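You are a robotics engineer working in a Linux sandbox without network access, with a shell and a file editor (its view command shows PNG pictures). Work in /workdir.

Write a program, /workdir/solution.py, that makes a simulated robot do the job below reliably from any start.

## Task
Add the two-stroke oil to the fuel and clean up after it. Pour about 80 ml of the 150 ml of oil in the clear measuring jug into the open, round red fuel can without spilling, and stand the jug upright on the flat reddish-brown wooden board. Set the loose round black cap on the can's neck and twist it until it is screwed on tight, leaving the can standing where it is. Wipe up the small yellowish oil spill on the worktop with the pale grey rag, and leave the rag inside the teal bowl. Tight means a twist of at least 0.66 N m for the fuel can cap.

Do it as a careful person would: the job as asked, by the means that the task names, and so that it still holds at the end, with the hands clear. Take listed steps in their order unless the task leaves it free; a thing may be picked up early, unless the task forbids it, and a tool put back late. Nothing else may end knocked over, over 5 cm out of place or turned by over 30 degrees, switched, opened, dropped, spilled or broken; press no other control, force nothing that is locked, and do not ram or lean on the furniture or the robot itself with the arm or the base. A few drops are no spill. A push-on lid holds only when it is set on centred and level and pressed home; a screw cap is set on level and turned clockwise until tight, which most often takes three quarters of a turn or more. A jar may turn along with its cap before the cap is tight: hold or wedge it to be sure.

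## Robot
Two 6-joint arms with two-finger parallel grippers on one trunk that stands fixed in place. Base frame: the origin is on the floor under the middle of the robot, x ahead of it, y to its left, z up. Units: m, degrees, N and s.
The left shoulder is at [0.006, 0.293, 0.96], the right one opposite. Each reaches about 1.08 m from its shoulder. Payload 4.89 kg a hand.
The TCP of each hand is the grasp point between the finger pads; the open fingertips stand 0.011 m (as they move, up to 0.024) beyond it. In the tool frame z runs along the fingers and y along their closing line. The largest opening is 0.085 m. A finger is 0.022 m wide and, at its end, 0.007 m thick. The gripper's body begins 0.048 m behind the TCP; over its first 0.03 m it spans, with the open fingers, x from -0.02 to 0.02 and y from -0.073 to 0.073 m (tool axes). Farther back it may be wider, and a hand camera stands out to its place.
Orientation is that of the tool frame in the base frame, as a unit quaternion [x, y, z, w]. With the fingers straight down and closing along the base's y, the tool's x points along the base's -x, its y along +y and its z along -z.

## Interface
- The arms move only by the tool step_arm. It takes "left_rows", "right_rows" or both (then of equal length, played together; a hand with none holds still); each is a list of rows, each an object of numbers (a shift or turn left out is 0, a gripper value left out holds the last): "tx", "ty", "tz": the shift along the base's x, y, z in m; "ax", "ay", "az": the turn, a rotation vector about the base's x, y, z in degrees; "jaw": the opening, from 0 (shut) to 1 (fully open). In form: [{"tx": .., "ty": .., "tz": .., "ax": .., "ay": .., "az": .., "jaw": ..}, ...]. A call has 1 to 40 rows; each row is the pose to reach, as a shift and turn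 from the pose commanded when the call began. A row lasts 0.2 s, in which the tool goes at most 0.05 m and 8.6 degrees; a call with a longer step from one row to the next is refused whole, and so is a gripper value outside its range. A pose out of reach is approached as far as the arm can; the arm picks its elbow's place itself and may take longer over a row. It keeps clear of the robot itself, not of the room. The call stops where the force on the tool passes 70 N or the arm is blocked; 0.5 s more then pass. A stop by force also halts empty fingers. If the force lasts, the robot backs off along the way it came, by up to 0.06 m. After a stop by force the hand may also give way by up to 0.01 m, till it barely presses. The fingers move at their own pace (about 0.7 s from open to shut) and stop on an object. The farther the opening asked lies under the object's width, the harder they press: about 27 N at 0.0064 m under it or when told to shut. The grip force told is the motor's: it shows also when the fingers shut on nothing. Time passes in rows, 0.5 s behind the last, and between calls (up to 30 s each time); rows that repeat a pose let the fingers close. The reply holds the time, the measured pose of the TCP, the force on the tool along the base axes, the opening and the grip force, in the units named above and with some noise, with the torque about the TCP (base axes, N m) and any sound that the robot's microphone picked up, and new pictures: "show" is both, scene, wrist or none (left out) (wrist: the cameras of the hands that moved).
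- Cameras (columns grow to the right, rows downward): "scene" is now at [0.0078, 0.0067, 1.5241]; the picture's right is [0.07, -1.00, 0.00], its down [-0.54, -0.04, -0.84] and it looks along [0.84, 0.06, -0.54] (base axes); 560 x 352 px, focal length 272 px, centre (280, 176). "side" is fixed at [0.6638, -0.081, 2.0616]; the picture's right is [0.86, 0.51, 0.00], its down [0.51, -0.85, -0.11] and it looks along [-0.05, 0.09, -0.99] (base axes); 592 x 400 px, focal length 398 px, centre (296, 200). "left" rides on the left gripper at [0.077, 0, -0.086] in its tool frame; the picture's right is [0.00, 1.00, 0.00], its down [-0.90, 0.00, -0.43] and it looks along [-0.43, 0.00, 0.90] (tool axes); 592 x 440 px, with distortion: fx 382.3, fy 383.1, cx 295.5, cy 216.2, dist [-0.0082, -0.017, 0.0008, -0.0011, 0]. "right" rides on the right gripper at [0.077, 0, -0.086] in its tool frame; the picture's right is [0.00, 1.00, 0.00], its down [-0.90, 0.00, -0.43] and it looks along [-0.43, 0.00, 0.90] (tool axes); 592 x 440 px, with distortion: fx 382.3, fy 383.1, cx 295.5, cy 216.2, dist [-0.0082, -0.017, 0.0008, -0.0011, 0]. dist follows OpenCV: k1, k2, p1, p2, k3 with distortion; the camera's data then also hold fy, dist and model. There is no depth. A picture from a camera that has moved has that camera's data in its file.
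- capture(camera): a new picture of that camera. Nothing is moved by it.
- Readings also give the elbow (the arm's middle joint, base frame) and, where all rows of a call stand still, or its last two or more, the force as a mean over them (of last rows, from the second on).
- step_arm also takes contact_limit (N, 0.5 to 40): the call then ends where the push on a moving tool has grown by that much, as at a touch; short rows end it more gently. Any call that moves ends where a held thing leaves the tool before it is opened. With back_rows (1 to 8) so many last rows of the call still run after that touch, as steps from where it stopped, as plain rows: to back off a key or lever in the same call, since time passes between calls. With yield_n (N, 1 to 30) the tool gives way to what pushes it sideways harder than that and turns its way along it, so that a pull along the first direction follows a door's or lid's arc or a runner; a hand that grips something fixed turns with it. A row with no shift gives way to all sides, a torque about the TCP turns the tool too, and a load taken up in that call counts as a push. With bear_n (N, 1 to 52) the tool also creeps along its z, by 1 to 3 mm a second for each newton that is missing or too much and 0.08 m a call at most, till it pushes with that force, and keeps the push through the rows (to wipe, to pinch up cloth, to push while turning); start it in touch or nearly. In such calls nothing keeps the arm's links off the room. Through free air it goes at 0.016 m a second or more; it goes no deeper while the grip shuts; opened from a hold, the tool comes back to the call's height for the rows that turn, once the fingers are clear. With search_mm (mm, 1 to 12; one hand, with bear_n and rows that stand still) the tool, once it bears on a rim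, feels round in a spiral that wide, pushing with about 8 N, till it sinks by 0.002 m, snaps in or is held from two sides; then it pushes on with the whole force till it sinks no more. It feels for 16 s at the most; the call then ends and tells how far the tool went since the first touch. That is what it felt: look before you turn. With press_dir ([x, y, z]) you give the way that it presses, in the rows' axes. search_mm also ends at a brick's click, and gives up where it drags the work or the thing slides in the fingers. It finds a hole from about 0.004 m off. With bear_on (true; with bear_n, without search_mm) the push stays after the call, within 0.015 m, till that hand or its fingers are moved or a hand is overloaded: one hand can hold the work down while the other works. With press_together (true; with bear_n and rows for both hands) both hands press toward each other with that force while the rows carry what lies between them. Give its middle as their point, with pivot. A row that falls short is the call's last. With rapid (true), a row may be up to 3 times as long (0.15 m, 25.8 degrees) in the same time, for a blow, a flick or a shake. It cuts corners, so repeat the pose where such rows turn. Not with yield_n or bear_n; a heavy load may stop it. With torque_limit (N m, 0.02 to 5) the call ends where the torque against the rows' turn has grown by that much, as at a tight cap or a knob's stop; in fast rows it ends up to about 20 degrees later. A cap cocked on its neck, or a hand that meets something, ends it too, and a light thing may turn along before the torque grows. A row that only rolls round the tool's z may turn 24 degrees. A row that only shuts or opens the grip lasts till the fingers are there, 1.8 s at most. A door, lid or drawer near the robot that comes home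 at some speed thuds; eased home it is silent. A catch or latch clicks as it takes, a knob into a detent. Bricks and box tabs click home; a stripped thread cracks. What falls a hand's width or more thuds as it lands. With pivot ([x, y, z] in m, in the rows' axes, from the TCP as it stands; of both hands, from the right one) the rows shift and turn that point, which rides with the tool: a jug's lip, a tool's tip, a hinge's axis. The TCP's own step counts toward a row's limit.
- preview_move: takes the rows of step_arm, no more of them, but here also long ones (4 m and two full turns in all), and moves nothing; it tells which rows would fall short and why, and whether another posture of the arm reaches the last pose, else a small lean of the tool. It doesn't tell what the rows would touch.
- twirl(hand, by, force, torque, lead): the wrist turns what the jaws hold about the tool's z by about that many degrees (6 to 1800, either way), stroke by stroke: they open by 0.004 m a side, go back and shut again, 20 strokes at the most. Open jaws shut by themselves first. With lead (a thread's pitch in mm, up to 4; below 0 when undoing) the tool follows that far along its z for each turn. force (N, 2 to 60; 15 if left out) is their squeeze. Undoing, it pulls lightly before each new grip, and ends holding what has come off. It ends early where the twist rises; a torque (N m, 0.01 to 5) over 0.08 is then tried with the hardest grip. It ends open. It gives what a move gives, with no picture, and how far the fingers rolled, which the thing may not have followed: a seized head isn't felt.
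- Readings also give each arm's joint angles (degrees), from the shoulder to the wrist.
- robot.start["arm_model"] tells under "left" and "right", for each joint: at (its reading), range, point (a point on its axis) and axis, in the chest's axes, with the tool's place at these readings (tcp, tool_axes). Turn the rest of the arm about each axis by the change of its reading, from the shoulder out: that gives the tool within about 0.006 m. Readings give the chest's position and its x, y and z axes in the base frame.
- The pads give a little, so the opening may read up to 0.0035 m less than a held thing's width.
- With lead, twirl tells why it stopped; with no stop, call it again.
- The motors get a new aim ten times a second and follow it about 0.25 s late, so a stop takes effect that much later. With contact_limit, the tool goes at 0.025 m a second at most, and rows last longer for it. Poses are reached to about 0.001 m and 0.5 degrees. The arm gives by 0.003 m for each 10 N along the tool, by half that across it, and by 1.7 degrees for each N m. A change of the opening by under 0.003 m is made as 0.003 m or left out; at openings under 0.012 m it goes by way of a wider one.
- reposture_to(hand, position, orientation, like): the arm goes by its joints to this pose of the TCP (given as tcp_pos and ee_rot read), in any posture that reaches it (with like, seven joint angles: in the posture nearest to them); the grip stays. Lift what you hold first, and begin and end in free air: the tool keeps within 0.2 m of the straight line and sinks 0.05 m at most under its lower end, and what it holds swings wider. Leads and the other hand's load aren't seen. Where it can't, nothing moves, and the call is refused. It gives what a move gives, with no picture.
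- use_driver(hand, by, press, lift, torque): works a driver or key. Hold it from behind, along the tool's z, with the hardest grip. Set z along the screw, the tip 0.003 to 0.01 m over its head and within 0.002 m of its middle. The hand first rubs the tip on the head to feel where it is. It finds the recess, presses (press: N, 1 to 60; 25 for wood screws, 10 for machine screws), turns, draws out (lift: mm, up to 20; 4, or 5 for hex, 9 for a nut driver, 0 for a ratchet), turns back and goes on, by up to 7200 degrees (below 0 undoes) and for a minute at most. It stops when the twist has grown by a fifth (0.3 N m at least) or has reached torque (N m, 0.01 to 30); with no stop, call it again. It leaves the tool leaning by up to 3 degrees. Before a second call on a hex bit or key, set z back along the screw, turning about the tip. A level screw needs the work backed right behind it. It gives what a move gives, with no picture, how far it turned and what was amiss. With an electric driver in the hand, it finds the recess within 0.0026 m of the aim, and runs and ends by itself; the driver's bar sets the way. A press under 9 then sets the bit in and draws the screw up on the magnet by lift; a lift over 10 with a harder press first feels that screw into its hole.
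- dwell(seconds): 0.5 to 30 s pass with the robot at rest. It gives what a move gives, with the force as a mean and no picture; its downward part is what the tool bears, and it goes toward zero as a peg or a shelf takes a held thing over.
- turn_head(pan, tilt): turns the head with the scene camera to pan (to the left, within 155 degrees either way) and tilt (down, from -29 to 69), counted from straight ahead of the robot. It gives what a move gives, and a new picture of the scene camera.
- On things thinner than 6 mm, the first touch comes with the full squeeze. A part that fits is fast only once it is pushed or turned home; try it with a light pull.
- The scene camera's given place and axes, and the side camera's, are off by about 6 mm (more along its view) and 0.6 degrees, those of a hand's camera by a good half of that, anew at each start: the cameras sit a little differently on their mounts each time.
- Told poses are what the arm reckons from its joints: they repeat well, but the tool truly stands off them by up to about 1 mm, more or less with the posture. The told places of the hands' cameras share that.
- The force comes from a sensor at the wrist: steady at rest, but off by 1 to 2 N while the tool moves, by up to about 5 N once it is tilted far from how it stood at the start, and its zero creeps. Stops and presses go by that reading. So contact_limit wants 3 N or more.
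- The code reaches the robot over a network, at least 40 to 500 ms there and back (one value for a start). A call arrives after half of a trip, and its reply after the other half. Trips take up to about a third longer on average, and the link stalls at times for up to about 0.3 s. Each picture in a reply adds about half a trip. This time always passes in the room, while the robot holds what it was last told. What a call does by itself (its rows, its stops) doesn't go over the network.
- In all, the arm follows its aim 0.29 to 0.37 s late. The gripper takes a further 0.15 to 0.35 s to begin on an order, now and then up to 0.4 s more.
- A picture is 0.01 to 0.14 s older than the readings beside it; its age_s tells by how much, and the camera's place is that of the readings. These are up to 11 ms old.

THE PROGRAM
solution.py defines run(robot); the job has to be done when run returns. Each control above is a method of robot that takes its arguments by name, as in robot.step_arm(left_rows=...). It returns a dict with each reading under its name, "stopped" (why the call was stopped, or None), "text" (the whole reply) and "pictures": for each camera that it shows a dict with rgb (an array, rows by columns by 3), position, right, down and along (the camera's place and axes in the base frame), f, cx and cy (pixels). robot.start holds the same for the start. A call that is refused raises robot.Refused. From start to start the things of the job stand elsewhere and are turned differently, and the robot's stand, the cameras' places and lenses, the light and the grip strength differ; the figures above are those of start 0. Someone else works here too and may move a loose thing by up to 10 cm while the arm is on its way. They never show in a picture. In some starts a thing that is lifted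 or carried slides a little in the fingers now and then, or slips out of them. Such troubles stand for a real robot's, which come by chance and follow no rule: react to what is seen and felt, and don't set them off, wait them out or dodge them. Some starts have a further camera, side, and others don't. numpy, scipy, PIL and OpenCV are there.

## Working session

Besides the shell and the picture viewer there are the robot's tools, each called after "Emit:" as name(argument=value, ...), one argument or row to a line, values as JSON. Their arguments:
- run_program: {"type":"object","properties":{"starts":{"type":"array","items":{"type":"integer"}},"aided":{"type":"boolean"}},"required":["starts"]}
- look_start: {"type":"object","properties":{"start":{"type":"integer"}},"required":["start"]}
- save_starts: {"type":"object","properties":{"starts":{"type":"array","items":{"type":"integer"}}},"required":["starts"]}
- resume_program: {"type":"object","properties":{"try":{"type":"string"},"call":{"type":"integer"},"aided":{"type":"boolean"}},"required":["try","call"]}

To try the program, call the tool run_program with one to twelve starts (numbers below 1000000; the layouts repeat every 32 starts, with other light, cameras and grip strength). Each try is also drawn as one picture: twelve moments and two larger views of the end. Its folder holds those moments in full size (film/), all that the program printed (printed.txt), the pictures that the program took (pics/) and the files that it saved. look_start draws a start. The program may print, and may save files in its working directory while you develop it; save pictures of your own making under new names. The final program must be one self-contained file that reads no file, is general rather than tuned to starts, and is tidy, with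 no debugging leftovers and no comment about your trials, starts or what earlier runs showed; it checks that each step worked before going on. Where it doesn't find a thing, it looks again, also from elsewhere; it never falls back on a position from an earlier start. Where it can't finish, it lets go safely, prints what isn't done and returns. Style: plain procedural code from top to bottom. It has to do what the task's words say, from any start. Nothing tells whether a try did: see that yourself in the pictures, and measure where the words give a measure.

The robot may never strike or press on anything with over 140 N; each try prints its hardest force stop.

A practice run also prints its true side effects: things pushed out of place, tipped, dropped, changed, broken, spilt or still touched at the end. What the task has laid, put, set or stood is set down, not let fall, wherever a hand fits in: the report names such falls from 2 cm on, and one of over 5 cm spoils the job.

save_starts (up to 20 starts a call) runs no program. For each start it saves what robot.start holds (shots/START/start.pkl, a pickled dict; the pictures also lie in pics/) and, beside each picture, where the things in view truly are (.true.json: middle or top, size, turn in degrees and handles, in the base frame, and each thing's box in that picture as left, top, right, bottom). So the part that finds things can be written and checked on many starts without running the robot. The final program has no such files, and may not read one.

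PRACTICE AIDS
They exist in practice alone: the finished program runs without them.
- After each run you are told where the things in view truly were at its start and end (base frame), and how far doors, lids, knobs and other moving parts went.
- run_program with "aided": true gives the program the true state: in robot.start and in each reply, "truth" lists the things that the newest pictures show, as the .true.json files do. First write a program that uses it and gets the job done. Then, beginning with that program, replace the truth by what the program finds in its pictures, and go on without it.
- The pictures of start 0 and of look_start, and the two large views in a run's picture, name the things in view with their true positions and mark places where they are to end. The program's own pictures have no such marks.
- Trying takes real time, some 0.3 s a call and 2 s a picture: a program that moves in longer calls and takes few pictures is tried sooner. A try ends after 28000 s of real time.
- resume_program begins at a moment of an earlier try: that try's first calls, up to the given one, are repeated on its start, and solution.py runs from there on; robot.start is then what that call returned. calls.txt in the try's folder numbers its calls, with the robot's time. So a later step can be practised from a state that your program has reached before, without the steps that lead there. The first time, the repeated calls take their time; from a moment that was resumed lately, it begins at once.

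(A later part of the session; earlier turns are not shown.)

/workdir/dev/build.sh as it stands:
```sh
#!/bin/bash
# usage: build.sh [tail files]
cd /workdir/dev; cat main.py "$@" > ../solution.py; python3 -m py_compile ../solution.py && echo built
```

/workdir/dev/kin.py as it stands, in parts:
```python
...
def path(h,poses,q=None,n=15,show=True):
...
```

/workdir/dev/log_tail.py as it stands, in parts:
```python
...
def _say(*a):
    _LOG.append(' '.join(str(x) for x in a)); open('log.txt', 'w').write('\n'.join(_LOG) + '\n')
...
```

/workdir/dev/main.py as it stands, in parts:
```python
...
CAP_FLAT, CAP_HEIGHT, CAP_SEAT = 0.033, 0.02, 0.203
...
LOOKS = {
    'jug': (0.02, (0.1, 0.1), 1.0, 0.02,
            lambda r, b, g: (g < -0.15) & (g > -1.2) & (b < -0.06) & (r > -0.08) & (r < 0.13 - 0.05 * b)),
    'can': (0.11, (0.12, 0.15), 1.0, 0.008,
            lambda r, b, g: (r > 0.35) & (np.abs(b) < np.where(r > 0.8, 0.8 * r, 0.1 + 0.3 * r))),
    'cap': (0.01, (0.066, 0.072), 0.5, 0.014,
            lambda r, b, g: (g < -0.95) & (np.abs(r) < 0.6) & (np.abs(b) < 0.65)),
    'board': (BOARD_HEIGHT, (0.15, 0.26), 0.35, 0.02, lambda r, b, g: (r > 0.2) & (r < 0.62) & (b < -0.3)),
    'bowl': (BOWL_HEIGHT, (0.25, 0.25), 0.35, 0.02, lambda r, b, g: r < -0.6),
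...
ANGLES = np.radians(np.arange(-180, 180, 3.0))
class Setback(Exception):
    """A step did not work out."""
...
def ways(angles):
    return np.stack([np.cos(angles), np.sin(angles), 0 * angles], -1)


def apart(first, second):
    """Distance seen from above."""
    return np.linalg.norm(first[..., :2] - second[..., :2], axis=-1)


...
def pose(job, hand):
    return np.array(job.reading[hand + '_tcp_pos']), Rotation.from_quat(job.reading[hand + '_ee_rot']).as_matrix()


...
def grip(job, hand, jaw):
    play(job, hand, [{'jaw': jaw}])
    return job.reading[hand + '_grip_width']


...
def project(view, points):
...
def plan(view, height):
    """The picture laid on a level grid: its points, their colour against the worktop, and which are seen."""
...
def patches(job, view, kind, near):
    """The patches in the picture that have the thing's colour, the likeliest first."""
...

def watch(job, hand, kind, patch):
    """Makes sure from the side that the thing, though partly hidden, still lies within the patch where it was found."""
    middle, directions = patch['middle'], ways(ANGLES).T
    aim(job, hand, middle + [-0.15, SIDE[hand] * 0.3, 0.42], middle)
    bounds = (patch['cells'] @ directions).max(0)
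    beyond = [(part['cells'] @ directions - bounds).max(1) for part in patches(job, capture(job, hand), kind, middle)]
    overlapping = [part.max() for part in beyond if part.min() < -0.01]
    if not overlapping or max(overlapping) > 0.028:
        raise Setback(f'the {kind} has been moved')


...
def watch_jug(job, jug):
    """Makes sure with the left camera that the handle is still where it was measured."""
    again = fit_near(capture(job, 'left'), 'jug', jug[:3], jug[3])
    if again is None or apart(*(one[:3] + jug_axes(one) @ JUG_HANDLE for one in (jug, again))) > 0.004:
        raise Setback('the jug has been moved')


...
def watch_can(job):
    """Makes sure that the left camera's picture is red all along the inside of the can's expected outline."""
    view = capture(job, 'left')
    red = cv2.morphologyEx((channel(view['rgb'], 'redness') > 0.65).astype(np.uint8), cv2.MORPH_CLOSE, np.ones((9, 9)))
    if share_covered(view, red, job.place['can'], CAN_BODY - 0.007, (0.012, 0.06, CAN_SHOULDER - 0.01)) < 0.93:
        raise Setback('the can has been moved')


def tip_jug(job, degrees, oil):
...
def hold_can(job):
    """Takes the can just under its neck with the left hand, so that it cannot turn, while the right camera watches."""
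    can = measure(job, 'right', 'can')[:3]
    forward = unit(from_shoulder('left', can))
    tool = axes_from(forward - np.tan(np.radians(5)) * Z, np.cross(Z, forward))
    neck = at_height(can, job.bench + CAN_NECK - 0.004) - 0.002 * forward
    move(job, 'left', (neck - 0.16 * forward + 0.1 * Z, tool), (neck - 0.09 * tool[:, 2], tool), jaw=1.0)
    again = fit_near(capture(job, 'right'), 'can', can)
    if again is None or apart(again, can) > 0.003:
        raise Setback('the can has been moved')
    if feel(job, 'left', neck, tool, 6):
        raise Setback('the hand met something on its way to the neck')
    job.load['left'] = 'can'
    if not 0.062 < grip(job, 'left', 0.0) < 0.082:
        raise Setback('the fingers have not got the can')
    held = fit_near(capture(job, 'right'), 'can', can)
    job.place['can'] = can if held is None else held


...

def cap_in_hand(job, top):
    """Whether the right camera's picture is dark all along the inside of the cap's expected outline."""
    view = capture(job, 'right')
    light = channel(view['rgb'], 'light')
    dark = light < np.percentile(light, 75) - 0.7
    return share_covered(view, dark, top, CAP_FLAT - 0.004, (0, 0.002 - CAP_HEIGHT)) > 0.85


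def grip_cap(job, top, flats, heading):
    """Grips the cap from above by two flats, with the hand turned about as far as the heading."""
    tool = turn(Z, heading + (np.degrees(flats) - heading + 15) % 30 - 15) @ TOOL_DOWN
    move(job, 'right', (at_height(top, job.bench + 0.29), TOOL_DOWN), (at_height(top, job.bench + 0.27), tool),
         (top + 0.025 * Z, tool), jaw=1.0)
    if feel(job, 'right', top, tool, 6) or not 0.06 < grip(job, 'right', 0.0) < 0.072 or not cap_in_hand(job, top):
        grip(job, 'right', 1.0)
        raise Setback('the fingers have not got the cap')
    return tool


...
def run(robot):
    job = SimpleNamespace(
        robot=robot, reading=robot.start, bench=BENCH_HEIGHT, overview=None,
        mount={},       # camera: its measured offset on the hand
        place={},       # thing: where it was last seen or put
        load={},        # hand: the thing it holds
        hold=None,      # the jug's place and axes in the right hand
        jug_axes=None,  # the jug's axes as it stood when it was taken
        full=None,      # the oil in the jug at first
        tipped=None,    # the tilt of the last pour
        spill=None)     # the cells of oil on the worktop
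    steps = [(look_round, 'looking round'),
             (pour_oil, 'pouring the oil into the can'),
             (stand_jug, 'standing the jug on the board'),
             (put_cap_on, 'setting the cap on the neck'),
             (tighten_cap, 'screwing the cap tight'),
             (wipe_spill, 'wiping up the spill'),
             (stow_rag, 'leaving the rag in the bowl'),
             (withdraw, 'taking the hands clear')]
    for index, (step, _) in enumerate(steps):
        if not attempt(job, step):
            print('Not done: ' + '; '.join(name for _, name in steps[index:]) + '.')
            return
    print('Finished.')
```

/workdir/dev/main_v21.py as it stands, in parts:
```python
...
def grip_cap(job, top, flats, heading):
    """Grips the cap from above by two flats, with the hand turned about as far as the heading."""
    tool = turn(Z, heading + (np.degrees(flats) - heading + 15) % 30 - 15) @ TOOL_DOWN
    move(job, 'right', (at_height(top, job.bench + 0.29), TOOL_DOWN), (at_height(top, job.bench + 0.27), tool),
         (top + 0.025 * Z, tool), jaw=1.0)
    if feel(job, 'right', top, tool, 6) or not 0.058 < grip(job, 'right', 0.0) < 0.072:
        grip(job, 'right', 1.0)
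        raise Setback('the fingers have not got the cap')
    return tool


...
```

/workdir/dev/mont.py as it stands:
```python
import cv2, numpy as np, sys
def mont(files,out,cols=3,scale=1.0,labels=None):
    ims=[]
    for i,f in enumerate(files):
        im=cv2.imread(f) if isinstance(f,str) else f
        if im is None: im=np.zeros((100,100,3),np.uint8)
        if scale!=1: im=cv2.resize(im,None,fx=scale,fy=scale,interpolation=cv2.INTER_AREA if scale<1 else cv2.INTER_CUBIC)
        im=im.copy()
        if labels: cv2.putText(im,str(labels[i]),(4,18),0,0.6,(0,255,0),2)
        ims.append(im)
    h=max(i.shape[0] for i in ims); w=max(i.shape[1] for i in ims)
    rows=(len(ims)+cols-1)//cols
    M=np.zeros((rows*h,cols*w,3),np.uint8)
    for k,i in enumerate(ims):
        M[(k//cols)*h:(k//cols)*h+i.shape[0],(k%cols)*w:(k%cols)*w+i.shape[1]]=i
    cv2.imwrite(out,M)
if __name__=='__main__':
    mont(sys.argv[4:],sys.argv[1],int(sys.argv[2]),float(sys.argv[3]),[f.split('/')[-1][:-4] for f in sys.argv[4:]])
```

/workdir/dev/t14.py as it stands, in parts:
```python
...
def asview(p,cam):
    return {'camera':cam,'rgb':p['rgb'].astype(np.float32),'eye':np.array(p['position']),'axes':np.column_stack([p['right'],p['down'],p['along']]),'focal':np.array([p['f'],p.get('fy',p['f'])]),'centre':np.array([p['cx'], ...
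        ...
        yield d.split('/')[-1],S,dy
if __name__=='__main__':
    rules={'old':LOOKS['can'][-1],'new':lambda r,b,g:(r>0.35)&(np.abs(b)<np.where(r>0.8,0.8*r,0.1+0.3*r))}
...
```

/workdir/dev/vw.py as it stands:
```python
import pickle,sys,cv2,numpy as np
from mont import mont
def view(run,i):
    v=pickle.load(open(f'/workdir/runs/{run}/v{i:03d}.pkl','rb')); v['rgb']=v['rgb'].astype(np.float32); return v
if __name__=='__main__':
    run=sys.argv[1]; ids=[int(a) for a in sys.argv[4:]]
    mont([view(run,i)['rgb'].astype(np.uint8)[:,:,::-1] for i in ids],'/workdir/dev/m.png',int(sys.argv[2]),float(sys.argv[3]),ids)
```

```bash
cd /workdir/dev; grep -h "watch_ " ../runs/029*/log.txt | sed 's/.*watch_ //' | tr '\n' ';' | cut -c1-700; cat > drop_tail.py <<'E'

# ======== dev: the cap and the rag each fall out of the fingers once ========
_move, _dropped = move, set()
def move(job, hand, *stations, **k):
    load = job.load.get(hand)
    if load in ('cap', 'rag') and load not in _dropped and apart(stations[-1][0], pose(job, hand)[0]) > 0.1:
        _dropped.add(load)
        p, a = pose(job, hand)
        _move(job, hand, (p + 0.08 * Z if load == 'cap' else (p + stations[-1][0]) / 2 + 0.02 * Z, a))
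        grip(job, hand, 1.0); grip(job, hand, 0.0); _say('DROPPED', load)
        raise Setback('the %s slipped out of the fingers' % load)
    return _move(job, hand, *stations, **k)
E
./build.sh log_tail.py drop_tail.py
```

```text
board v26 [(-0.08, 0.01)];bowl v42 [(-0.126, 0.012)];board v27 [(-0.082, 0.006)];bowl v43 [(-0.126, 0.011)];board v25 [(-0.082, 0.006)];bowl v41 [(-0.126, 0.009)];board v25 [(-0.08, 0.007)];bowl v41 [(-0.126, 0.01)];board v27 [(-0.08, 0.01)];bowl v43 [(-0.126, 0.01)];board v27 [(-0.082, 0.01)];bowl v43 [(-0.126, 0.011)];
built
```

Emit:
run_program(
  starts=[9],
  aided=true,
)

```text
start 9: the program ran to its end; ended at 517 s after 210 calls; force stops 0; side effects: none; picture: runs/030_start9/film.png
truly, at the start (base frame, m): measuring jug middle [0.54, 0.055, 1.012], turned -90.0 degrees; fuel can middle [0.57, -0.15, 1.04], turned -90.0 degrees; cedar plaque middle [0.77, -0.21, 0.949], turned -90.0 degrees; shop rag middle [0.747, 0.353, 0.944], its own corners [[0.68, 0.423, 0.941], [0.679, 0.416, 0.942], [0.679, 0.412, 0.944], [0.688, 0.417, 0.946]], 29% lying open; water pan top [0.8, 0.09, 0.944], turned -90.0 degrees
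truly, at the end (base frame, m): measuring jug middle [0.766, -0.223, 1.031], turned -75.0 degrees; fuel can middle [0.571, -0.151, 1.04], turned -91.0 degrees; cedar plaque middle [0.77, -0.21, 0.949], turned -90.0 degrees; shop rag middle [0.799, 0.092, 0.962], its own corners [[0.873, 0.152, 0.962], [0.77, 0.118, 0.945], [0.765, 0.154, 0.945], [0.745, 0.157, 0.945]], 22% lying open; water pan top [0.8, 0.09, 0.944], turned -90.0 degrees; fuel can cap middle [0.571, -0.151, 1.151], turned 98.0 degrees
truly, parts that move: drill chuck wheel turns from 0 (shut) to 360 (open) degrees: -0 at the start, -0 to -0 on the way, -0 at the end; drill trigger slides from 0 (shut) to 8 (open) mm: -0 at the start, -0 to -0 on the way, -0 at the end; pack release latch turns from 0 (shut) to 25 (open) degrees: -0 at the start, -0 to -0 on the way, -0 at the end
Poured 80 ml of 151 ml.
Setback: the cap slipped out of the fingers.
Tightened the cap to 0.90 N m.
Setback: the rag slipped out of the fingers.
Finished.
```

```bash
cd /workdir/dev; ./build.sh; cmp main.py ../solution.py && echo final; tail -3 ../solution.py; grep -n -i "trial\|debug\|pickle\|open(\|truth" ../solution.py
```

```text
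built
final
            print('Not done: ' + '; '.join(name for _, name in steps[index:]) + '.')
            return
    print('Finished.')
```

Emit:
run_program(
  starts=[90211,317,44870,605143,7782,251,883406,12969,470052,3358,66721,999134],
)

```text
start 90211: the program ran to its end; ended at 419 s after 158 calls; force stops 0; side effects: none; picture: runs/031_start90211/film.png
truly, at the start (base frame, m): measuring jug middle [0.54, 0.155, 1.012], turned -90.0 degrees; fuel can middle [0.57, -0.05, 1.04], turned -90.0 degrees; cedar plaque middle [0.77, -0.11, 0.949], turned -90.0 degrees; shop rag middle [0.747, 0.453, 0.944], its own corners [[0.68, 0.523, 0.941], [0.679, 0.516, 0.942], [0.679, 0.512, 0.944], [0.688, 0.517, 0.946]], 29% lying open; water pan top [0.8, 0.19, 0.944], turned -90.0 degrees
truly, at the end (base frame, m): measuring jug middle [0.77, -0.121, 1.031], turned -74.0 degrees; fuel can middle [0.571, -0.05, 1.04], turned -85.0 degrees; cedar plaque middle [0.77, -0.11, 0.949], turned -90.0 degrees; shop rag middle [0.817, 0.182, 0.959], its own corners [[0.89, 0.196, 0.945], [0.78, 0.198, 0.945], [0.776, 0.249, 0.945], [0.758, 0.253, 0.945]], 23% lying open; water pan top [0.8, 0.19, 0.944], turned -90.0 degrees
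truly, parts that move: drill chuck wheel turns from 0 (shut) to 360 (open) degrees: -0 at the start, -0 to -0 on the way, -0 at the end; drill direction switch turns from 0 (shut) to 50 (open) degrees: -0 at the start, -0 to -0 on the way, -0 at the end; drill trigger slides from 0 (shut) to 8 (open) mm: -0 at the start, -0 to -0 on the way, -0 at the end; pack release latch turns from 0 (shut) to 25 (open) degrees: -0 at the start, -0 to -0 on the way, -0 at the end
Poured 80 ml of 149 ml.
Tightened the cap to 0.93 N m.
Finished.

start 317: the program ran to its end; ended at 382 s after 162 calls; force stops 0; side effects: none; picture: runs/031_start317/film.png
truly, at the start (base frame, m): measuring jug middle [0.54, 0.055, 1.012], turned -90.0 degrees; fuel can middle [0.57, -0.15, 1.04], turned -90.0 degrees; cedar plaque middle [0.77, -0.21, 0.949], turned -90.0 degrees; shop rag middle [0.747, 0.353, 0.944], its own corners [[0.68, 0.423, 0.941], [0.679, 0.416, 0.942], [0.679, 0.412, 0.944], [0.688, 0.417, 0.946]], 29% lying open; water pan top [0.8, 0.09, 0.944], turned -90.0 degrees
truly, at the end (base frame, m): measuring jug middle [0.767, -0.221, 1.031], turned -75.0 degrees; fuel can middle [0.572, -0.15, 1.04], turned -93.0 degrees; cedar plaque middle [0.77, -0.21, 0.949], turned -90.0 degrees; shop rag middle [0.812, 0.085, 0.963], its own corners [[0.877, 0.133, 0.945], [0.793, 0.101, 0.946], [0.765, 0.122, 0.945], [0.748, 0.14, 0.945]], 21% lying open; water pan top [0.8, 0.09, 0.944], turned -90.0 degrees; fuel can cap middle [0.572, -0.15, 1.151], turned 97.0 degrees
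truly, parts that move: drill chuck wheel turns from 0 (shut) to 360 (open) degrees: -0 at the start, -0 to -0 on the way, -0 at the end; drill trigger slides from 0 (shut) to 8 (open) mm: -0 at the start, -0 to -0 on the way, -0 at the end; pack release latch turns from 0 (shut) to 25 (open) degrees: -0 at the start, -0 to -0 on the way, -0 at the end
Poured 78 ml of 150 ml.
Tightened the cap to 0.95 N m.
Finished.

start 44870: the program ran to its end; ended at 395 s after 166 calls; force stops 0; side effects: none; picture: runs/031_start44870/film.png
truly, at the start (base frame, m): measuring jug middle [0.54, 0.105, 1.012], turned -90.0 degrees; fuel can middle [0.57, -0.1, 1.04], turned -90.0 degrees; cedar plaque middle [0.77, -0.16, 0.949], turned -90.0 degrees; shop rag middle [0.747, 0.403, 0.944], its own corners [[0.68, 0.473, 0.941], [0.679, 0.466, 0.942], [0.679, 0.462, 0.944], [0.688, 0.467, 0.946]], 29% lying open; water pan top [0.8, 0.14, 0.944], turned -90.0 degrees
truly, at the end (base frame, m): measuring jug middle [0.769, -0.171, 1.031], turned -74.0 degrees; fuel can middle [0.571, -0.102, 1.04], turned -91.0 degrees; cedar plaque middle [0.77, -0.16, 0.949], turned -90.0 degrees; shop rag middle [0.813, 0.139, 0.959], its own corners [[0.901, 0.175, 0.952], [0.768, 0.15, 0.945], [0.745, 0.199, 0.945], [0.744, 0.204, 0.945]], 26% lying open; water pan top [0.8, 0.14, 0.944], turned -90.0 degrees; fuel can cap middle [0.571, -0.102, 1.151], turned 99.0 degrees
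truly, parts that move: drill chuck wheel turns from 0 (shut) to 360 (open) degrees: -0 at the start, -0 to -0 on the way, -0 at the end; drill trigger slides from 0 (shut) to 8 (open) mm: -0 at the start, -0 to -0 on the way, -0 at the end; pack release latch turns from 0 (shut) to 25 (open) degrees: -0 at the start, -0 to -0 on the way, -0 at the end
Poured 77 ml of 148 ml.
Tightened the cap to 0.94 N m.
Finished.

start 605143: the program ran to its end; ended at 378 s after 156 calls; force stops 0; side effects: none; picture: runs/031_start605143/film.png
truly, at the start (base frame, m): measuring jug middle [0.54, 0.055, 1.012], turned -90.0 degrees; fuel can middle [0.57, -0.15, 1.04], turned -90.0 degrees; cedar plaque middle [0.77, -0.21, 0.949], turned -90.0 degrees; shop rag middle [0.747, 0.353, 0.944], its own corners [[0.68, 0.423, 0.941], [0.678, 0.416, 0.942], [0.679, 0.412, 0.944], [0.688, 0.417, 0.946]], 29% lying open; water pan top [0.8, 0.09, 0.944], turned -90.0 degrees
truly, at the end (base frame, m): measuring jug middle [0.769, -0.22, 1.031], turned -75.0 degrees; fuel can middle [0.571, -0.151, 1.04], turned -90.0 degrees; cedar plaque middle [0.77, -0.21, 0.949], turned -90.0 degrees; shop rag middle [0.812, 0.092, 0.961], its own corners [[0.882, 0.093, 0.945], [0.786, 0.109, 0.945], [0.786, 0.11, 0.946], [0.744, 0.164, 0.945]], 24% lying open; water pan top [0.8, 0.09, 0.944], turned -90.0 degrees; fuel can cap middle [0.571, -0.151, 1.151], turned 101.0 degrees
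truly, parts that move: drill chuck wheel turns from 0 (shut) to 360 (open) degrees: -0 at the start, -0 to -0 on the way, -0 at the end; drill trigger slides from 0 (shut) to 8 (open) mm: -0 at the start, -0 to -0 on the way, -0 at the end; pack release latch turns from 0 (shut) to 25 (open) degrees: -0 at the start, -0 to -0 on the way, -0 at the end
Poured 78 ml of 145 ml.
Tightened the cap to 0.92 N m.
Finished.

start 7782: the program ran to its end; ended at 391 s after 162 calls; force stops 0; side effects: none; picture: runs/031_start7782/film.png
truly, at the start (base frame, m): measuring jug middle [0.54, 0.105, 1.012], turned -90.0 degrees; fuel can middle [0.57, -0.1, 1.04], turned -90.0 degrees; cedar plaque middle [0.77, -0.16, 0.949], turned -90.0 degrees; shop rag middle [0.747, 0.403, 0.944], its own corners [[0.68, 0.473, 0.941], [0.679, 0.466, 0.942], [0.679, 0.462, 0.944], [0.688, 0.467, 0.946]], 29% lying open; water pan top [0.8, 0.14, 0.944], turned -90.0 degrees
truly, at the end (base frame, m): measuring jug middle [0.767, -0.173, 1.031], turned -75.0 degrees; fuel can middle [0.571, -0.099, 1.04], turned -90.0 degrees; cedar plaque middle [0.77, -0.16, 0.949], turned -90.0 degrees; shop rag middle [0.812, 0.135, 0.963], its own corners [[0.876, 0.16, 0.945], [0.78, 0.145, 0.945], [0.769, 0.207, 0.945], [0.767, 0.222, 0.951]], 23% lying open; water pan top [0.8, 0.14, 0.944], turned -90.0 degrees; fuel can cap middle [0.571, -0.099, 1.151], turned 101.0 degrees
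truly, parts that move: drill chuck wheel turns from 0 (shut) to 360 (open) degrees: -0 at the start, -0 to -0 on the way, -0 at the end; drill trigger slides from 0 (shut) to 8 (open) mm: -0 at the start, -0 to -0 on the way, -0 at the end; pack release latch turns from 0 (shut) to 25 (open) degrees: -0 at the start, -0 to -0 on the way, -0 at the end
Poured 81 ml of 148 ml.
Tightened the cap to 0.90 N m.
Finished.

start 251: the program ran to its end; ended at 416 s after 159 calls; force stops 0; side effects: none; picture: runs/031_start251/film.png
truly, at the start (base frame, m): measuring jug middle [0.54, 0.055, 1.012], turned -90.0 degrees; fuel can middle [0.57, -0.15, 1.04], turned -90.0 degrees; cedar plaque middle [0.77, -0.21, 0.949], turned -90.0 degrees; shop rag middle [0.747, 0.353, 0.944], its own corners [[0.68, 0.423, 0.941], [0.679, 0.416, 0.942], [0.679, 0.412, 0.944], [0.688, 0.417, 0.946]], 29% lying open; water pan top [0.8, 0.09, 0.944], turned -90.0 degrees
truly, at the end (base frame, m): measuring jug middle [0.767, -0.222, 1.031], turned -76.0 degrees; fuel can middle [0.571, -0.151, 1.04], turned -90.0 degrees; cedar plaque middle [0.77, -0.21, 0.949], turned -90.0 degrees; shop rag middle [0.814, 0.093, 0.962], its own corners [[0.877, 0.101, 0.945], [0.79, 0.122, 0.947], [0.749, 0.153, 0.945], [0.758, 0.159, 0.945]], 23% lying open; water pan top [0.8, 0.09, 0.944], turned -90.0 degrees; fuel can cap middle [0.571, -0.151, 1.151], turned 100.0 degrees
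truly, parts that move: drill chuck wheel turns from 0 (shut) to 360 (open) degrees: -0 at the start, -0 to -0 on the way, -0 at the end; drill trigger slides from 0 (shut) to 8 (open) mm: -0 at the start, -0 to -0 on the way, -0 at the end; pack release latch turns from 0 (shut) to 25 (open) degrees: -0 at the start, -0 to -0 on the way, -0 at the end
Poured 81 ml of 150 ml.
Tightened the cap to 0.95 N m.
Finished.

start 883406: the program ran to its end; ended at 376 s after 160 calls; force stops 0; side effects: none; picture: runs/031_start883406/film.png
truly, at the start (base frame, m): measuring jug middle [0.54, 0.055, 1.012], turned -90.0 degrees; fuel can middle [0.57, -0.15, 1.04], turned -90.0 degrees; cedar plaque middle [0.77, -0.21, 0.949], turned -90.0 degrees; shop rag middle [0.747, 0.353, 0.944], its own corners [[0.68, 0.423, 0.941], [0.678, 0.416, 0.942], [0.679, 0.412, 0.944], [0.688, 0.417, 0.946]], 29% lying open; water pan top [0.8, 0.09, 0.944], turned -90.0 degrees
truly, at the end (base frame, m): measuring jug middle [0.767, -0.222, 1.031], turned -74.0 degrees; fuel can middle [0.572, -0.15, 1.04], turned -90.0 degrees; cedar plaque middle [0.77, -0.21, 0.949], turned -90.0 degrees; shop rag middle [0.815, 0.08, 0.963], its own corners [[0.886, 0.114, 0.945], [0.767, 0.086, 0.947], [0.77, 0.137, 0.945], [0.771, 0.143, 0.945]], 20% lying open; water pan top [0.8, 0.09, 0.944], turned -90.0 degrees; fuel can cap middle [0.572, -0.15, 1.151], turned 100.0 degrees
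truly, parts that move: drill chuck wheel turns from 0 (shut) to 360 (open) degrees: -0 at the start, -0 to -0 on the way, -0 at the end; drill trigger slides from 0 (shut) to 8 (open) mm: -0 at the start, -0 to -0 on the way, -0 at the end; pack release latch turns from 0 (shut) to 25 (open) degrees: -0 at the start, -0 to -0 on the way, -0 at the end
Poured 75 ml of 148 ml.
Tightened the cap to 0.95 N m.
Finished.

start 12969: the program ran to its end; ended at 372 s after 159 calls; force stops 0; side effects: none; picture: runs/031_start12969/film.png
truly, at the start (base frame, m): measuring jug middle [0.54, 0.055, 1.012], turned -90.0 degrees; fuel can middle [0.57, -0.15, 1.04], turned -90.0 degrees; cedar plaque middle [0.77, -0.21, 0.949], turned -90.0 degrees; shop rag middle [0.747, 0.353, 0.944], its own corners [[0.68, 0.423, 0.941], [0.678, 0.416, 0.942], [0.679, 0.412, 0.944], [0.688, 0.417, 0.946]], 29% lying open; water pan top [0.8, 0.09, 0.944], turned -90.0 degrees
truly, at the end (base frame, m): measuring jug middle [0.765, -0.22, 1.031], turned -76.0 degrees; fuel can middle [0.572, -0.151, 1.04], turned -90.0 degrees; cedar plaque middle [0.77, -0.21, 0.949], turned -90.0 degrees; shop rag middle [0.815, 0.079, 0.963], its own corners [[0.904, 0.102, 0.949], [0.786, 0.066, 0.945], [0.775, 0.146, 0.945], [0.751, 0.151, 0.945]], 23% lying open; water pan top [0.8, 0.09, 0.944], turned -90.0 degrees; fuel can cap middle [0.572, -0.151, 1.151], turned 101.0 degrees
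truly, parts that move: drill chuck wheel turns from 0 (shut) to 360 (open) degrees: -0 at the start, -0 to -0 on the way, -0 at the end; drill trigger slides from 0 (shut) to 8 (open) mm: -0 at the start, -0 to -0 on the way, -0 at the end; pack release latch turns from 0 (shut) to 25 (open) degrees: -0 at the start, -0 to -0 on the way, -0 at the end
Poured 80 ml of 149 ml.
Tightened the cap to 0.93 N m.
Finished.

start 470052: the program ran to its end; ended at 388 s after 157 calls; force stops 0; side effects: none; picture: runs/031_start470052/film.png
truly, at the start (base frame, m): measuring jug middle [0.54, 0.055, 1.012], turned -90.0 degrees; fuel can middle [0.57, -0.15, 1.04], turned -90.0 degrees; cedar plaque middle [0.77, -0.21, 0.949], turned -90.0 degrees; shop rag middle [0.747, 0.353, 0.944], its own corners [[0.68, 0.423, 0.941], [0.679, 0.416, 0.942], [0.679, 0.412, 0.944], [0.688, 0.417, 0.946]], 29% lying open; water pan top [0.8, 0.09, 0.944], turned -90.0 degrees
truly, at the end (base frame, m): measuring jug middle [0.765, -0.221, 1.031], turned -75.0 degrees; fuel can middle [0.571, -0.154, 1.04], turned -90.0 degrees; cedar plaque middle [0.77, -0.21, 0.949], turned -90.0 degrees; shop rag middle [0.811, 0.09, 0.961], its own corners [[0.889, 0.124, 0.945], [0.759, 0.124, 0.945], [0.755, 0.145, 0.945], [0.756, 0.148, 0.945]], 25% lying open; water pan top [0.8, 0.09, 0.944], turned -90.0 degrees; fuel can cap middle [0.571, -0.154, 1.151], turned 101.0 degrees
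truly, parts that move: drill chuck wheel turns from 0 (shut) to 360 (open) degrees: -0 at the start, -0 to -0 on the way, -0 at the end; drill trigger slides from 0 (shut) to 8 (open) mm: -0 at the start, -0 to -0 on the way, -0 at the end; pack release latch turns from 0 (shut) to 25 (open) degrees: -0 at the start, -0 to -0 on the way, -0 at the end
Poured 79 ml of 150 ml.
Tightened the cap to 0.90 N m.
Finished.

start 3358: the program ran to its end; ended at 574 s after 220 calls; force stops 0; side effects: none; picture: runs/031_start3358/film.png
truly, at the start (base frame, m): measuring jug middle [0.54, 0.005, 1.012], turned -90.0 degrees; fuel can middle [0.57, -0.2, 1.04], turned -90.0 degrees; cedar plaque middle [0.77, -0.26, 0.949], turned -90.0 degrees; shop rag middle [0.747, 0.303, 0.944], its own corners [[0.68, 0.373, 0.941], [0.679, 0.366, 0.942], [0.679, 0.362, 0.944], [0.688, 0.367, 0.946]], 29% lying open; water pan top [0.8, 0.04, 0.944], turned -90.0 degrees
truly, at the end (base frame, m): measuring jug middle [0.51, 0.004, 1.012], turned -87.0 degrees; fuel can middle [0.57, -0.2, 1.04], turned -90.0 degrees; cedar plaque middle [0.77, -0.26, 0.949], turned -90.0 degrees; shop rag middle [0.747, 0.303, 0.944], its own corners [[0.68, 0.373, 0.941], [0.679, 0.366, 0.942], [0.679, 0.362, 0.944], [0.688, 0.367, 0.946]], 29% lying open; water pan top [0.8, 0.04, 0.944], turned -90.0 degrees; fuel can cap middle [0.55, -0.38, 0.95], turned -90.0 degrees
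truly, parts that move: drill chuck wheel turns from 0 (shut) to 360 (open) degrees: -0 at the start, -0 to -0 on the way, -0 at the end
Setback: the jug has slid in the fingers.
Poured 78 ml of 151 ml.
Setback: the board has been moved.
Setback: the board has been moved.
Setback: the board has been moved.
Setback: the board has been moved.
Setback: the board has been moved.
Not done: standing the jug on the board; setting the cap on the neck; screwing the cap tight; wiping up the spill; leaving the rag in the bowl; taking the hands clear.

start 66721: the program ran to its end; ended at 387 s after 163 calls; force stops 0; side effects: none; picture: runs/031_start66721/film.png
truly, at the start (base frame, m): measuring jug middle [0.54, 0.055, 1.012], turned -90.0 degrees; fuel can middle [0.57, -0.15, 1.04], turned -90.0 degrees; cedar plaque middle [0.77, -0.21, 0.949], turned -90.0 degrees; shop rag middle [0.747, 0.353, 0.944], its own corners [[0.68, 0.423, 0.941], [0.678, 0.416, 0.942], [0.679, 0.412, 0.944], [0.688, 0.417, 0.946]], 29% lying open; water pan top [0.8, 0.09, 0.944], turned -90.0 degrees
truly, at the end (base frame, m): measuring jug middle [0.766, -0.22, 1.031], turned -75.0 degrees; fuel can middle [0.572, -0.15, 1.04], turned -90.0 degrees; cedar plaque middle [0.77, -0.21, 0.949], turned -90.0 degrees; shop rag middle [0.813, 0.086, 0.96], its own corners [[0.898, 0.116, 0.945], [0.783, 0.083, 0.947], [0.741, 0.148, 0.945], [0.744, 0.149, 0.946]], 24% lying open; water pan top [0.8, 0.09, 0.944], turned -90.0 degrees; fuel can cap middle [0.572, -0.15, 1.151], turned 101.0 degrees
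truly, parts that move: drill chuck wheel turns from 0 (shut) to 360 (open) degrees: -0 at the start, -0 to -0 on the way, -0 at the end; drill trigger slides from 0 (shut) to 8 (open) mm: -0 at the start, -0 to -0 on the way, -0 at the end; pack release latch turns from 0 (shut) to 25 (open) degrees: -0 at the start, -0 to -0 on the way, -0 at the end
Poured 80 ml of 151 ml.
Tightened the cap to 0.90 N m.
Finished.

start 999134: the program ran to its end; ended at 397 s after 157 calls; force stops 0; side effects: none; picture: runs/031_start999134/film.png
truly, at the start (base frame, m): measuring jug middle [0.54, 0.005, 1.012], turned -90.0 degrees; fuel can middle [0.57, -0.2, 1.04], turned -90.0 degrees; cedar plaque middle [0.77, -0.26, 0.949], turned -90.0 degrees; shop rag middle [0.747, 0.303, 0.944], its own corners [[0.68, 0.373, 0.941], [0.679, 0.366, 0.942], [0.679, 0.362, 0.944], [0.688, 0.367, 0.946]], 29% lying open; water pan top [0.8, 0.04, 0.944], turned -90.0 degrees
truly, at the end (base frame, m): measuring jug middle [0.758, -0.271, 1.031], turned -76.0 degrees; fuel can middle [0.57, -0.201, 1.04], turned -91.0 degrees; cedar plaque middle [0.77, -0.26, 0.949], turned -90.0 degrees; shop rag middle [0.807, 0.033, 0.961], its own corners [[0.87, 0.056, 0.947], [0.772, 0.045, 0.946], [0.768, 0.099, 0.945], [0.755, 0.103, 0.945]], 22% lying open; water pan top [0.8, 0.04, 0.944], turned -90.0 degrees; fuel can cap middle [0.57, -0.201, 1.151], turned 100.0 degrees
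truly, parts that move: drill chuck wheel turns from 0 (shut) to 360 (open) degrees: -0 at the start, -0 to -0 on the way, -0 at the end; drill trigger slides from 0 (shut) to 8 (open) mm: -0 at the start, -0 to -0 on the way, -0 at the end; pack release latch turns from 0 (shut) to 25 (open) degrees: -0 at the start, -0 to -0 on the way, -0 at the end
Poured 75 ml of 149 ml.
Tightened the cap to 0.93 N m.
Finished.
```

```bash
cd /workdir/dev; ls ../runs/031_start3358/pics | grep png | tr '\n' ' '; cat ../runs/031_start3358/pics/$(ls ../runs/031_start3358/pics | grep 'left.json' | tail -1) | tr -d ' \n' | cut -c1-600
```

```text
000_left.png 000_right.png 000_scene.png 000_side.png 004_scene.png 005_scene.png 007_right.png 010_right.png 012_right.png 015_right.png 017_right.png 020_right.png 022_right.png 026_left.png 029_left.png 031_left.png 034_left.png 036_left.png 039_left.png 041_left.png 044_left.png 047_left.png 049_left.png 055_left.png 060_left.png 063_left.png 072_left.png 092_right.png 095_left.png 098_left.png 100_left.png 103_left.png 105_left.png 111_left.png 114_left.png 116_left.png 119_left.png 124_left.png 143_right.png 151_left.png 156_left.png 175_right.png 183_left.png 188_left.png 205_right.png 213_left.png 218_left.png 235_right.png 243_left.png 248_left.png {"position":[0.6077,0.0448,1.3597],"right":[0.1851,0.8288,-0.5281],"down":[0.9427,0.0021,0.3339],"along":[0.2778,-0.5595,-0.7809],"f":382.3,"cx":295.5,"cy":216.2,"fy":383.1,"dist":[-0.0082,-0.017,0.0008,-0.0011,0],"model":"radial","age_s":0.037}
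```

```bash
cd /workdir/dev; cat > t18.py <<'E'
from main import *
from t14 import asview
from mont import mont
import json
np.set_printoptions(precision=3,suppress=True,linewidth=190)
def pic(run,n):
    p=json.load(open(f'/workdir/runs/{run}/pics/{n}.json')); p['rgb']=cv2.imread(f'/workdir/runs/{run}/pics/{n}.png')[:,:,::-1]
    return asview(p,n.split('_')[1])
if __name__=='__main__':
    job=SimpleNamespace(bench=0.94); ims=[]
    for n in ('119_left','124_left','151_left','156_left'):
        v=pic('031_start3358',n); im=v['rgb'].astype(np.uint8)[:,:,::-1].copy()
        for p in patches(job,v,'board',np.array([.77,-.26,.94])):
            print(n,p['middle'],p['fits'],p['cells'].min(0)[:2],p['cells'].max(0)[:2])
            px=project(v,p['cells']).astype(np.int32); cv2.polylines(im,[cv2.convexHull(px)],True,(0,255,0),1)
        ims.append(im)
    mont(ims[:2],'m.png',2,1.0,[0,1])
E
python3 t18.py
```

```text
119_left [ 0.757 -0.255  0.94 ] True [ 0.672 -0.386] [ 0.842 -0.124]
119_left [ 0.749 -0.472  0.94 ] False [ 0.692 -0.514] [ 0.804 -0.432]
124_left [ 0.761 -0.235  0.94 ] False [ 0.616 -0.386] [ 0.846 -0.12 ]
124_left [ 0.508 -0.688  0.94 ] False [ 0.482 -0.8  ] [ 0.54  -0.576]
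124_left [ 0.725 -0.451  0.94 ] False [ 0.692 -0.48 ] [ 0.754 -0.428]
151_left [ 0.756 -0.255  0.94 ] True [ 0.67  -0.386] [ 0.842 -0.124]
151_left [ 0.747 -0.474  0.94 ] False [ 0.688 -0.516] [ 0.806 -0.434]
156_left [ 0.761 -0.235  0.94 ] False [ 0.616 -0.386] [ 0.846 -0.12 ]
156_left [ 0.725 -0.47   0.94 ] False [ 0.692 -0.516] [ 0.754 -0.428]
156_left [ 0.509 -0.647  0.94 ] False [ 0.486 -0.714] [ 0.53 -0.58]
156_left [ 0.521 -0.771  0.94 ] False [ 0.5 -0.8] [ 0.544 -0.74 ]
```

View /workdir/dev/m.png

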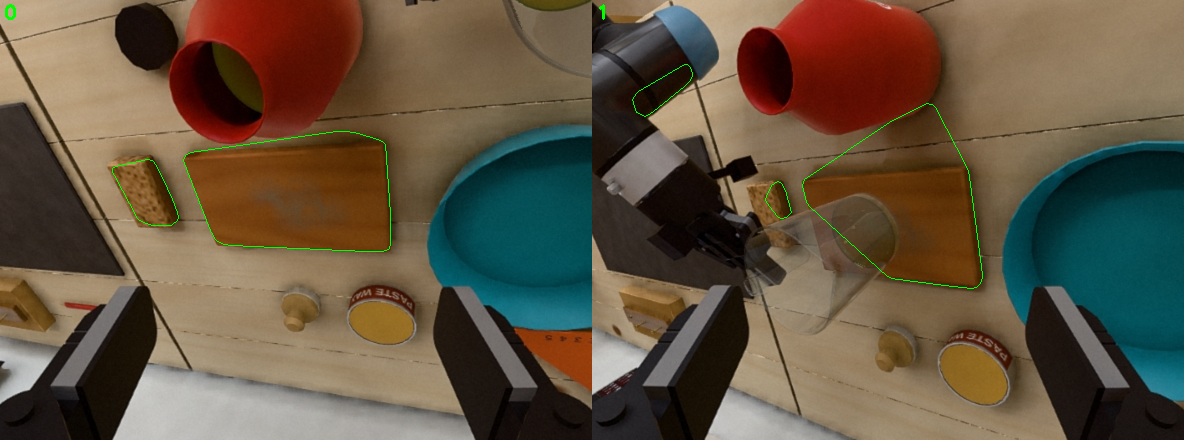

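```bash
cd /workdir/dev; cat > t19.py <<'E'
from t18 import *
from vw import view
import glob,re,os,pickle
job=SimpleNamespace(bench=0.94)
def near_views():
    out=[]
    for d in sorted(glob.glob('/workdir/runs/02[1269]_*')):
        run=d.split('/')[-1]; L=open(d+'/log.txt').read()
        dy=round((float(re.search(r'fit can v\d+ \[\s*\S+\s+(\S+)[^\]]*\] met \[(?:1|0\.[789])',L).group(1))+.15)/.05)*.05
        for i in re.findall(r'sight left board v(\d+)',L)[:1]: out.append((run,'find',view(run,int(i)),dy))
        for i in re.findall(r'watch_ board v(\d+)',L)[:1]: out.append((run,'watch',view(run,int(i)),dy))
    DY={'90211':.1,'44870':.05,'7782':.05,'3358':-.05,'999134':-.05}
    for d in sorted(glob.glob('/workdir/runs/031_*')):
        run=d.split('/')[-1]; dy=DY.get(run[9:],0); names=sorted(os.path.basename(f)[:-5] for f in glob.glob(d+'/pics/*_left.json'))
        for k,n in enumerate(names):
            v=pic(run,n)
            if abs(v['eye'][2]-1.36)<0.004 and abs(v['axes'][1,2]+0.56)<0.03 and abs(v['axes'][0,2]-0.278)<0.03:
                out+= [(run,'find',pic(run,names[k-1]),dy),(run,'watch',v,dy)]; break
    return out
V=near_views()
if __name__=='__main__':
    B=[];G=[]
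    for run,what,v,dy in V:
        pts,col,seen=plan(v,0.959); x=pts[...,0]-.77; y=pts[...,1]+.21-dy
        edge=(abs(x)<.068)&(abs(y)<.122)&((abs(x)>.05)|(abs(y)>.1))&seen&((y>0.03)|(what=='find'))
        glow=(x<-.095)&(x>-.16)&(abs(y)<.13)&seen&(col[...,0]<0.62)&(col[...,0]>0.1)
        B.append(np.percentile(col[edge],[10,90],axis=0).T.ravel())
        if glow.sum()>50: G.append(np.percentile(col[glow],[10,50,90],axis=0).T.ravel())
    B,G=np.array(B),np.array(G); print(len(V))
    print('board r10 r90 b10 b90 g10 g90\n',B.min(0),'\n',B.max(0)); print('glow r b g x3\n',G.min(0),'\n',G.max(0))
    for name,rule in {'old':LOOKS['board'][-1],'b45':lambda r,b,g:(r>0.2)&(r<0.62)&(b<-0.45),'slope':lambda r,b,g:(r>0.2)&(r<0.62)&(b<-0.15-r),'slope2':lambda r,b,g:(r>0.2)&(r<0.62)&(b<-0.05-1.2*r)}.items():
        LOOKS['board']=LOOKS['board'][:4]+(rule,); E=[];W=[];bad=0;D=ways(ANGLES).T
        for run,what,v,dy in V:
            t=np.array([.77,-.21+dy,.94]); P=patches(job,v,'board',t)
            if what=='find': p=P[0]; E.append(p['middle'][:2]-t[:2]); bad+=not p['fits']
            else:
                b=(p['cells']@D).max(0); bb=[(q['cells']@D-b).max(1) for q in P]; W.append(max([q.max() for q in bb if q.min()<-.01],default=9))
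        E=np.array(E); print(name,'unfit',bad,'err',E.min(0),E.max(0),'watch',np.sort(W)[-4:],len(W))
E
python3 t19.py
```

```text
62
board r10 r90 b10 b90 g10 g90
 [ 0.205  0.427 -1.429 -1.187 -0.994 -0.744] 
 [ 0.422  0.488 -0.992 -0.302 -0.882 -0.534]
glow r b g x3
 [ 0.11   0.151  0.31  -1.756 -0.319 -0.129 -1.402 -0.801 -0.544] 
 [ 0.144  0.2    0.565 -0.266 -0.124  0.012 -0.94  -0.619 -0.402]
old unfit 0 err [-0.017 -0.002] [-0.002  0.008] watch [0.012 0.013 0.016 0.056] 18
b45 unfit 0 err [-0.017 -0.001] [-0.003  0.009] watch [0.008 0.009 0.01  0.012] 18
slope unfit 0 err [-0.017 -0.001] [-0.002  0.009] watch [0.01  0.011 0.011 0.016] 18
slope2 unfit 0 err [-0.017 -0.002] [-0.002  0.008] watch [0.01  0.013 0.016 0.054] 18
```

```bash
cd /workdir/dev; cat > t20.py <<'E'
from t19 import *
from t14 import load
S=[(asview(s['pictures']['scene'],'scene'),dy) for _,s,dy in load()]
for th in (-0.3,-0.45,-0.55,-0.65):
    LOOKS['board']=LOOKS['board'][:4]+(lambda r,b,g:(r>0.2)&(r<0.62)&(b<th),); E=[];W=[];bad=0;D=ways(ANGLES).T;M=[]
    for run,what,v,dy in V:
        t=np.array([.77,-.21+dy,.94]); P=patches(job,v,'board',t)
        if what=='find': p=P[0]; E.append(p['middle'][:2]-t[:2]); bad+=not p['fits']
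        else:
            b=(p['cells']@D).max(0); bb=[(q['cells']@D-b).max(1) for q in P]; W.append(max([q.max() for q in bb if q.min()<-.01],default=9))
    H=[min([apart(q['middle'],np.array([.77,-.21+dy,0])) for q in patches(job,v,'board',np.array([.62,0,.94]))[:2]]+[9]) for v,dy in S]
    E=np.array(E); print(th,'unfit',bad,'err',E.min(0),E.mean(0),E.max(0),'watch',np.sort(W)[-3:],'head',np.sort(H)[-4:])
E
python3 t20.py
```

```text
-0.3 unfit 0 err [-0.017 -0.002] [-0.008  0.002] [-0.002  0.008] watch [0.013 0.016 0.056] head [0.097 0.097 0.1   0.102]
-0.45 unfit 0 err [-0.017 -0.001] [-0.009  0.003] [-0.003  0.009] watch [0.009 0.01  0.012] head [0.098 0.098 0.099 0.099]
-0.55 unfit 0 err [-0.015 -0.002] [-0.008  0.003] [-0.003  0.009] watch [0.008 0.008 0.01 ] head [0.098 0.098 0.098 0.098]
-0.65 unfit 1 err [-0.016 -0.002] [-0.008  0.005] [-0.003  0.065] watch [0.008 0.008 0.01 ] head [0.098 0.098 0.099 0.1  ]
```

```bash
cd /workdir/dev; cp main.py main_v31.py; python3 - <<'E'
s=open('main.py').read()
def rep(a,b):
    global s
    assert s.count(a)==1,(s.count(a),a)
    s=s.replace(a,b)
rep("(r < 0.62) & (b < -0.3))","(r < 0.62) & (b < -0.5))")
rep('''def watch(job, hand, kind, patch):''','''def seems_moved(job, kind, place):
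    """Breaks off for a fresh look at the thing, unless such a look has already found it at this very place."""
    if kind not in job.doubted or apart(job.doubted[kind], place) > 0.01:
        job.doubted[kind] = place
        raise Setback(f'the {kind} seems to have been moved')


def watch(job, hand, kind, patch):''')
rep("""        raise Setback(f'the {kind} has been moved')
""","""        seems_moved(job, kind, middle)
""")
rep("""        raise Setback('the jug has been moved')
""","""        seems_moved(job, 'jug', jug)
""")
rep("""< 0.93:
        raise Setback('the can has been moved')
""","""< 0.93:
        seems_moved(job, 'can', job.place['can'])
""")
rep("""> 0.003:
        raise Setback('the can has been moved')
""","""> 0.003:
        seems_moved(job, 'can', can)
""")
rep('''def cap_in_hand(job, top):
    """Whether the right camera's picture is dark all along the inside of the cap's expected outline."""
''','''def watch_cap(job, top):
    """Makes sure that the right camera's picture is dark all along the inside of the cap's expected outline."""
''')
rep('''    return share_covered(view, dark, top, CAP_FLAT - 0.004, (0, 0.002 - CAP_HEIGHT)) > 0.85
''','''    if share_covered(view, dark, top, CAP_FLAT - 0.004, (0, 0.002 - CAP_HEIGHT)) < 0.85:
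        seems_moved(job, 'cap', top)
''')
rep(''' < 0.072 or not cap_in_hand(job, top):
        grip(job, 'right', 1.0)
        raise Setback('the fingers have not got the cap')
''',''' < 0.072:
        raise Setback('the fingers have not got the cap')
    watch_cap(job, top)
''')
rep('''        load={},        # hand''','''        doubted={},     # thing: the place from which it seemed to have been moved
        load={},        # hand''')
open('main.py','w').write(s)
E
awk 'length>120{print FILENAME": "FNR": "length}' main.py; cat > false_tail.py <<'E'

# ======== dev: the cap's and the board's watch always cry wolf ========
_sc, _pt = share_covered, watch
def share_covered(*a): return _sc(*a) * 0.5
def watch(job, hand, kind, patch): return _pt(job, hand, kind, dict(patch, cells=patch['cells'] + [0.06, 0, 0]))
E
./build.sh log_tail.py false_tail.py
```

```text
built
```

Emit:
run_program(
  starts=[3358],
  aided=true,
)

```text
start 3358: the program ran to its end; ended at 719 s after 287 calls; force stops 0; side effects: none; picture: runs/032_start3358/film.png
truly, at the start (base frame, m): measuring jug middle [0.54, 0.005, 1.012], turned -90.0 degrees; fuel can middle [0.57, -0.2, 1.04], turned -90.0 degrees; cedar plaque middle [0.77, -0.26, 0.949], turned -90.0 degrees; shop rag middle [0.747, 0.303, 0.944], its own corners [[0.68, 0.373, 0.941], [0.679, 0.366, 0.942], [0.679, 0.362, 0.944], [0.688, 0.367, 0.946]], 29% lying open; water pan top [0.8, 0.04, 0.944], turned -90.0 degrees
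truly, at the end (base frame, m): measuring jug middle [0.761, -0.271, 1.031], turned -76.0 degrees; fuel can middle [0.575, -0.206, 1.04], turned -91.0 degrees; cedar plaque middle [0.77, -0.26, 0.949], turned -90.0 degrees; shop rag middle [0.798, 0.032, 0.961], its own corners [[0.904, 0.031, 0.945], [0.778, 0.065, 0.945], [0.766, 0.1, 0.945], [0.765, 0.112, 0.945]], 23% lying open; water pan top [0.8, 0.04, 0.944], turned -90.0 degrees; fuel can cap middle [0.575, -0.206, 1.151], turned 101.0 degrees
truly, parts that move: drill chuck wheel turns from 0 (shut) to 360 (open) degrees: -0 at the start, -0 to -0 on the way, -0 at the end; drill trigger slides from 0 (shut) to 8 (open) mm: -0 at the start, -0 to -0 on the way, -0 at the end; pack release latch turns from 0 (shut) to 25 (open) degrees: -0 at the start, -0 to -0 on the way, -0 at the end
Setback: the can seems to have been moved.
Poured 75 ml of 150 ml.
Setback: the board seems to have been moved.
Setback: the cap seems to have been moved.
Setback: the cap seems to have been moved.
Tightened the cap to 0.89 N m.
Setback: the bowl seems to have been moved.
Finished.
```

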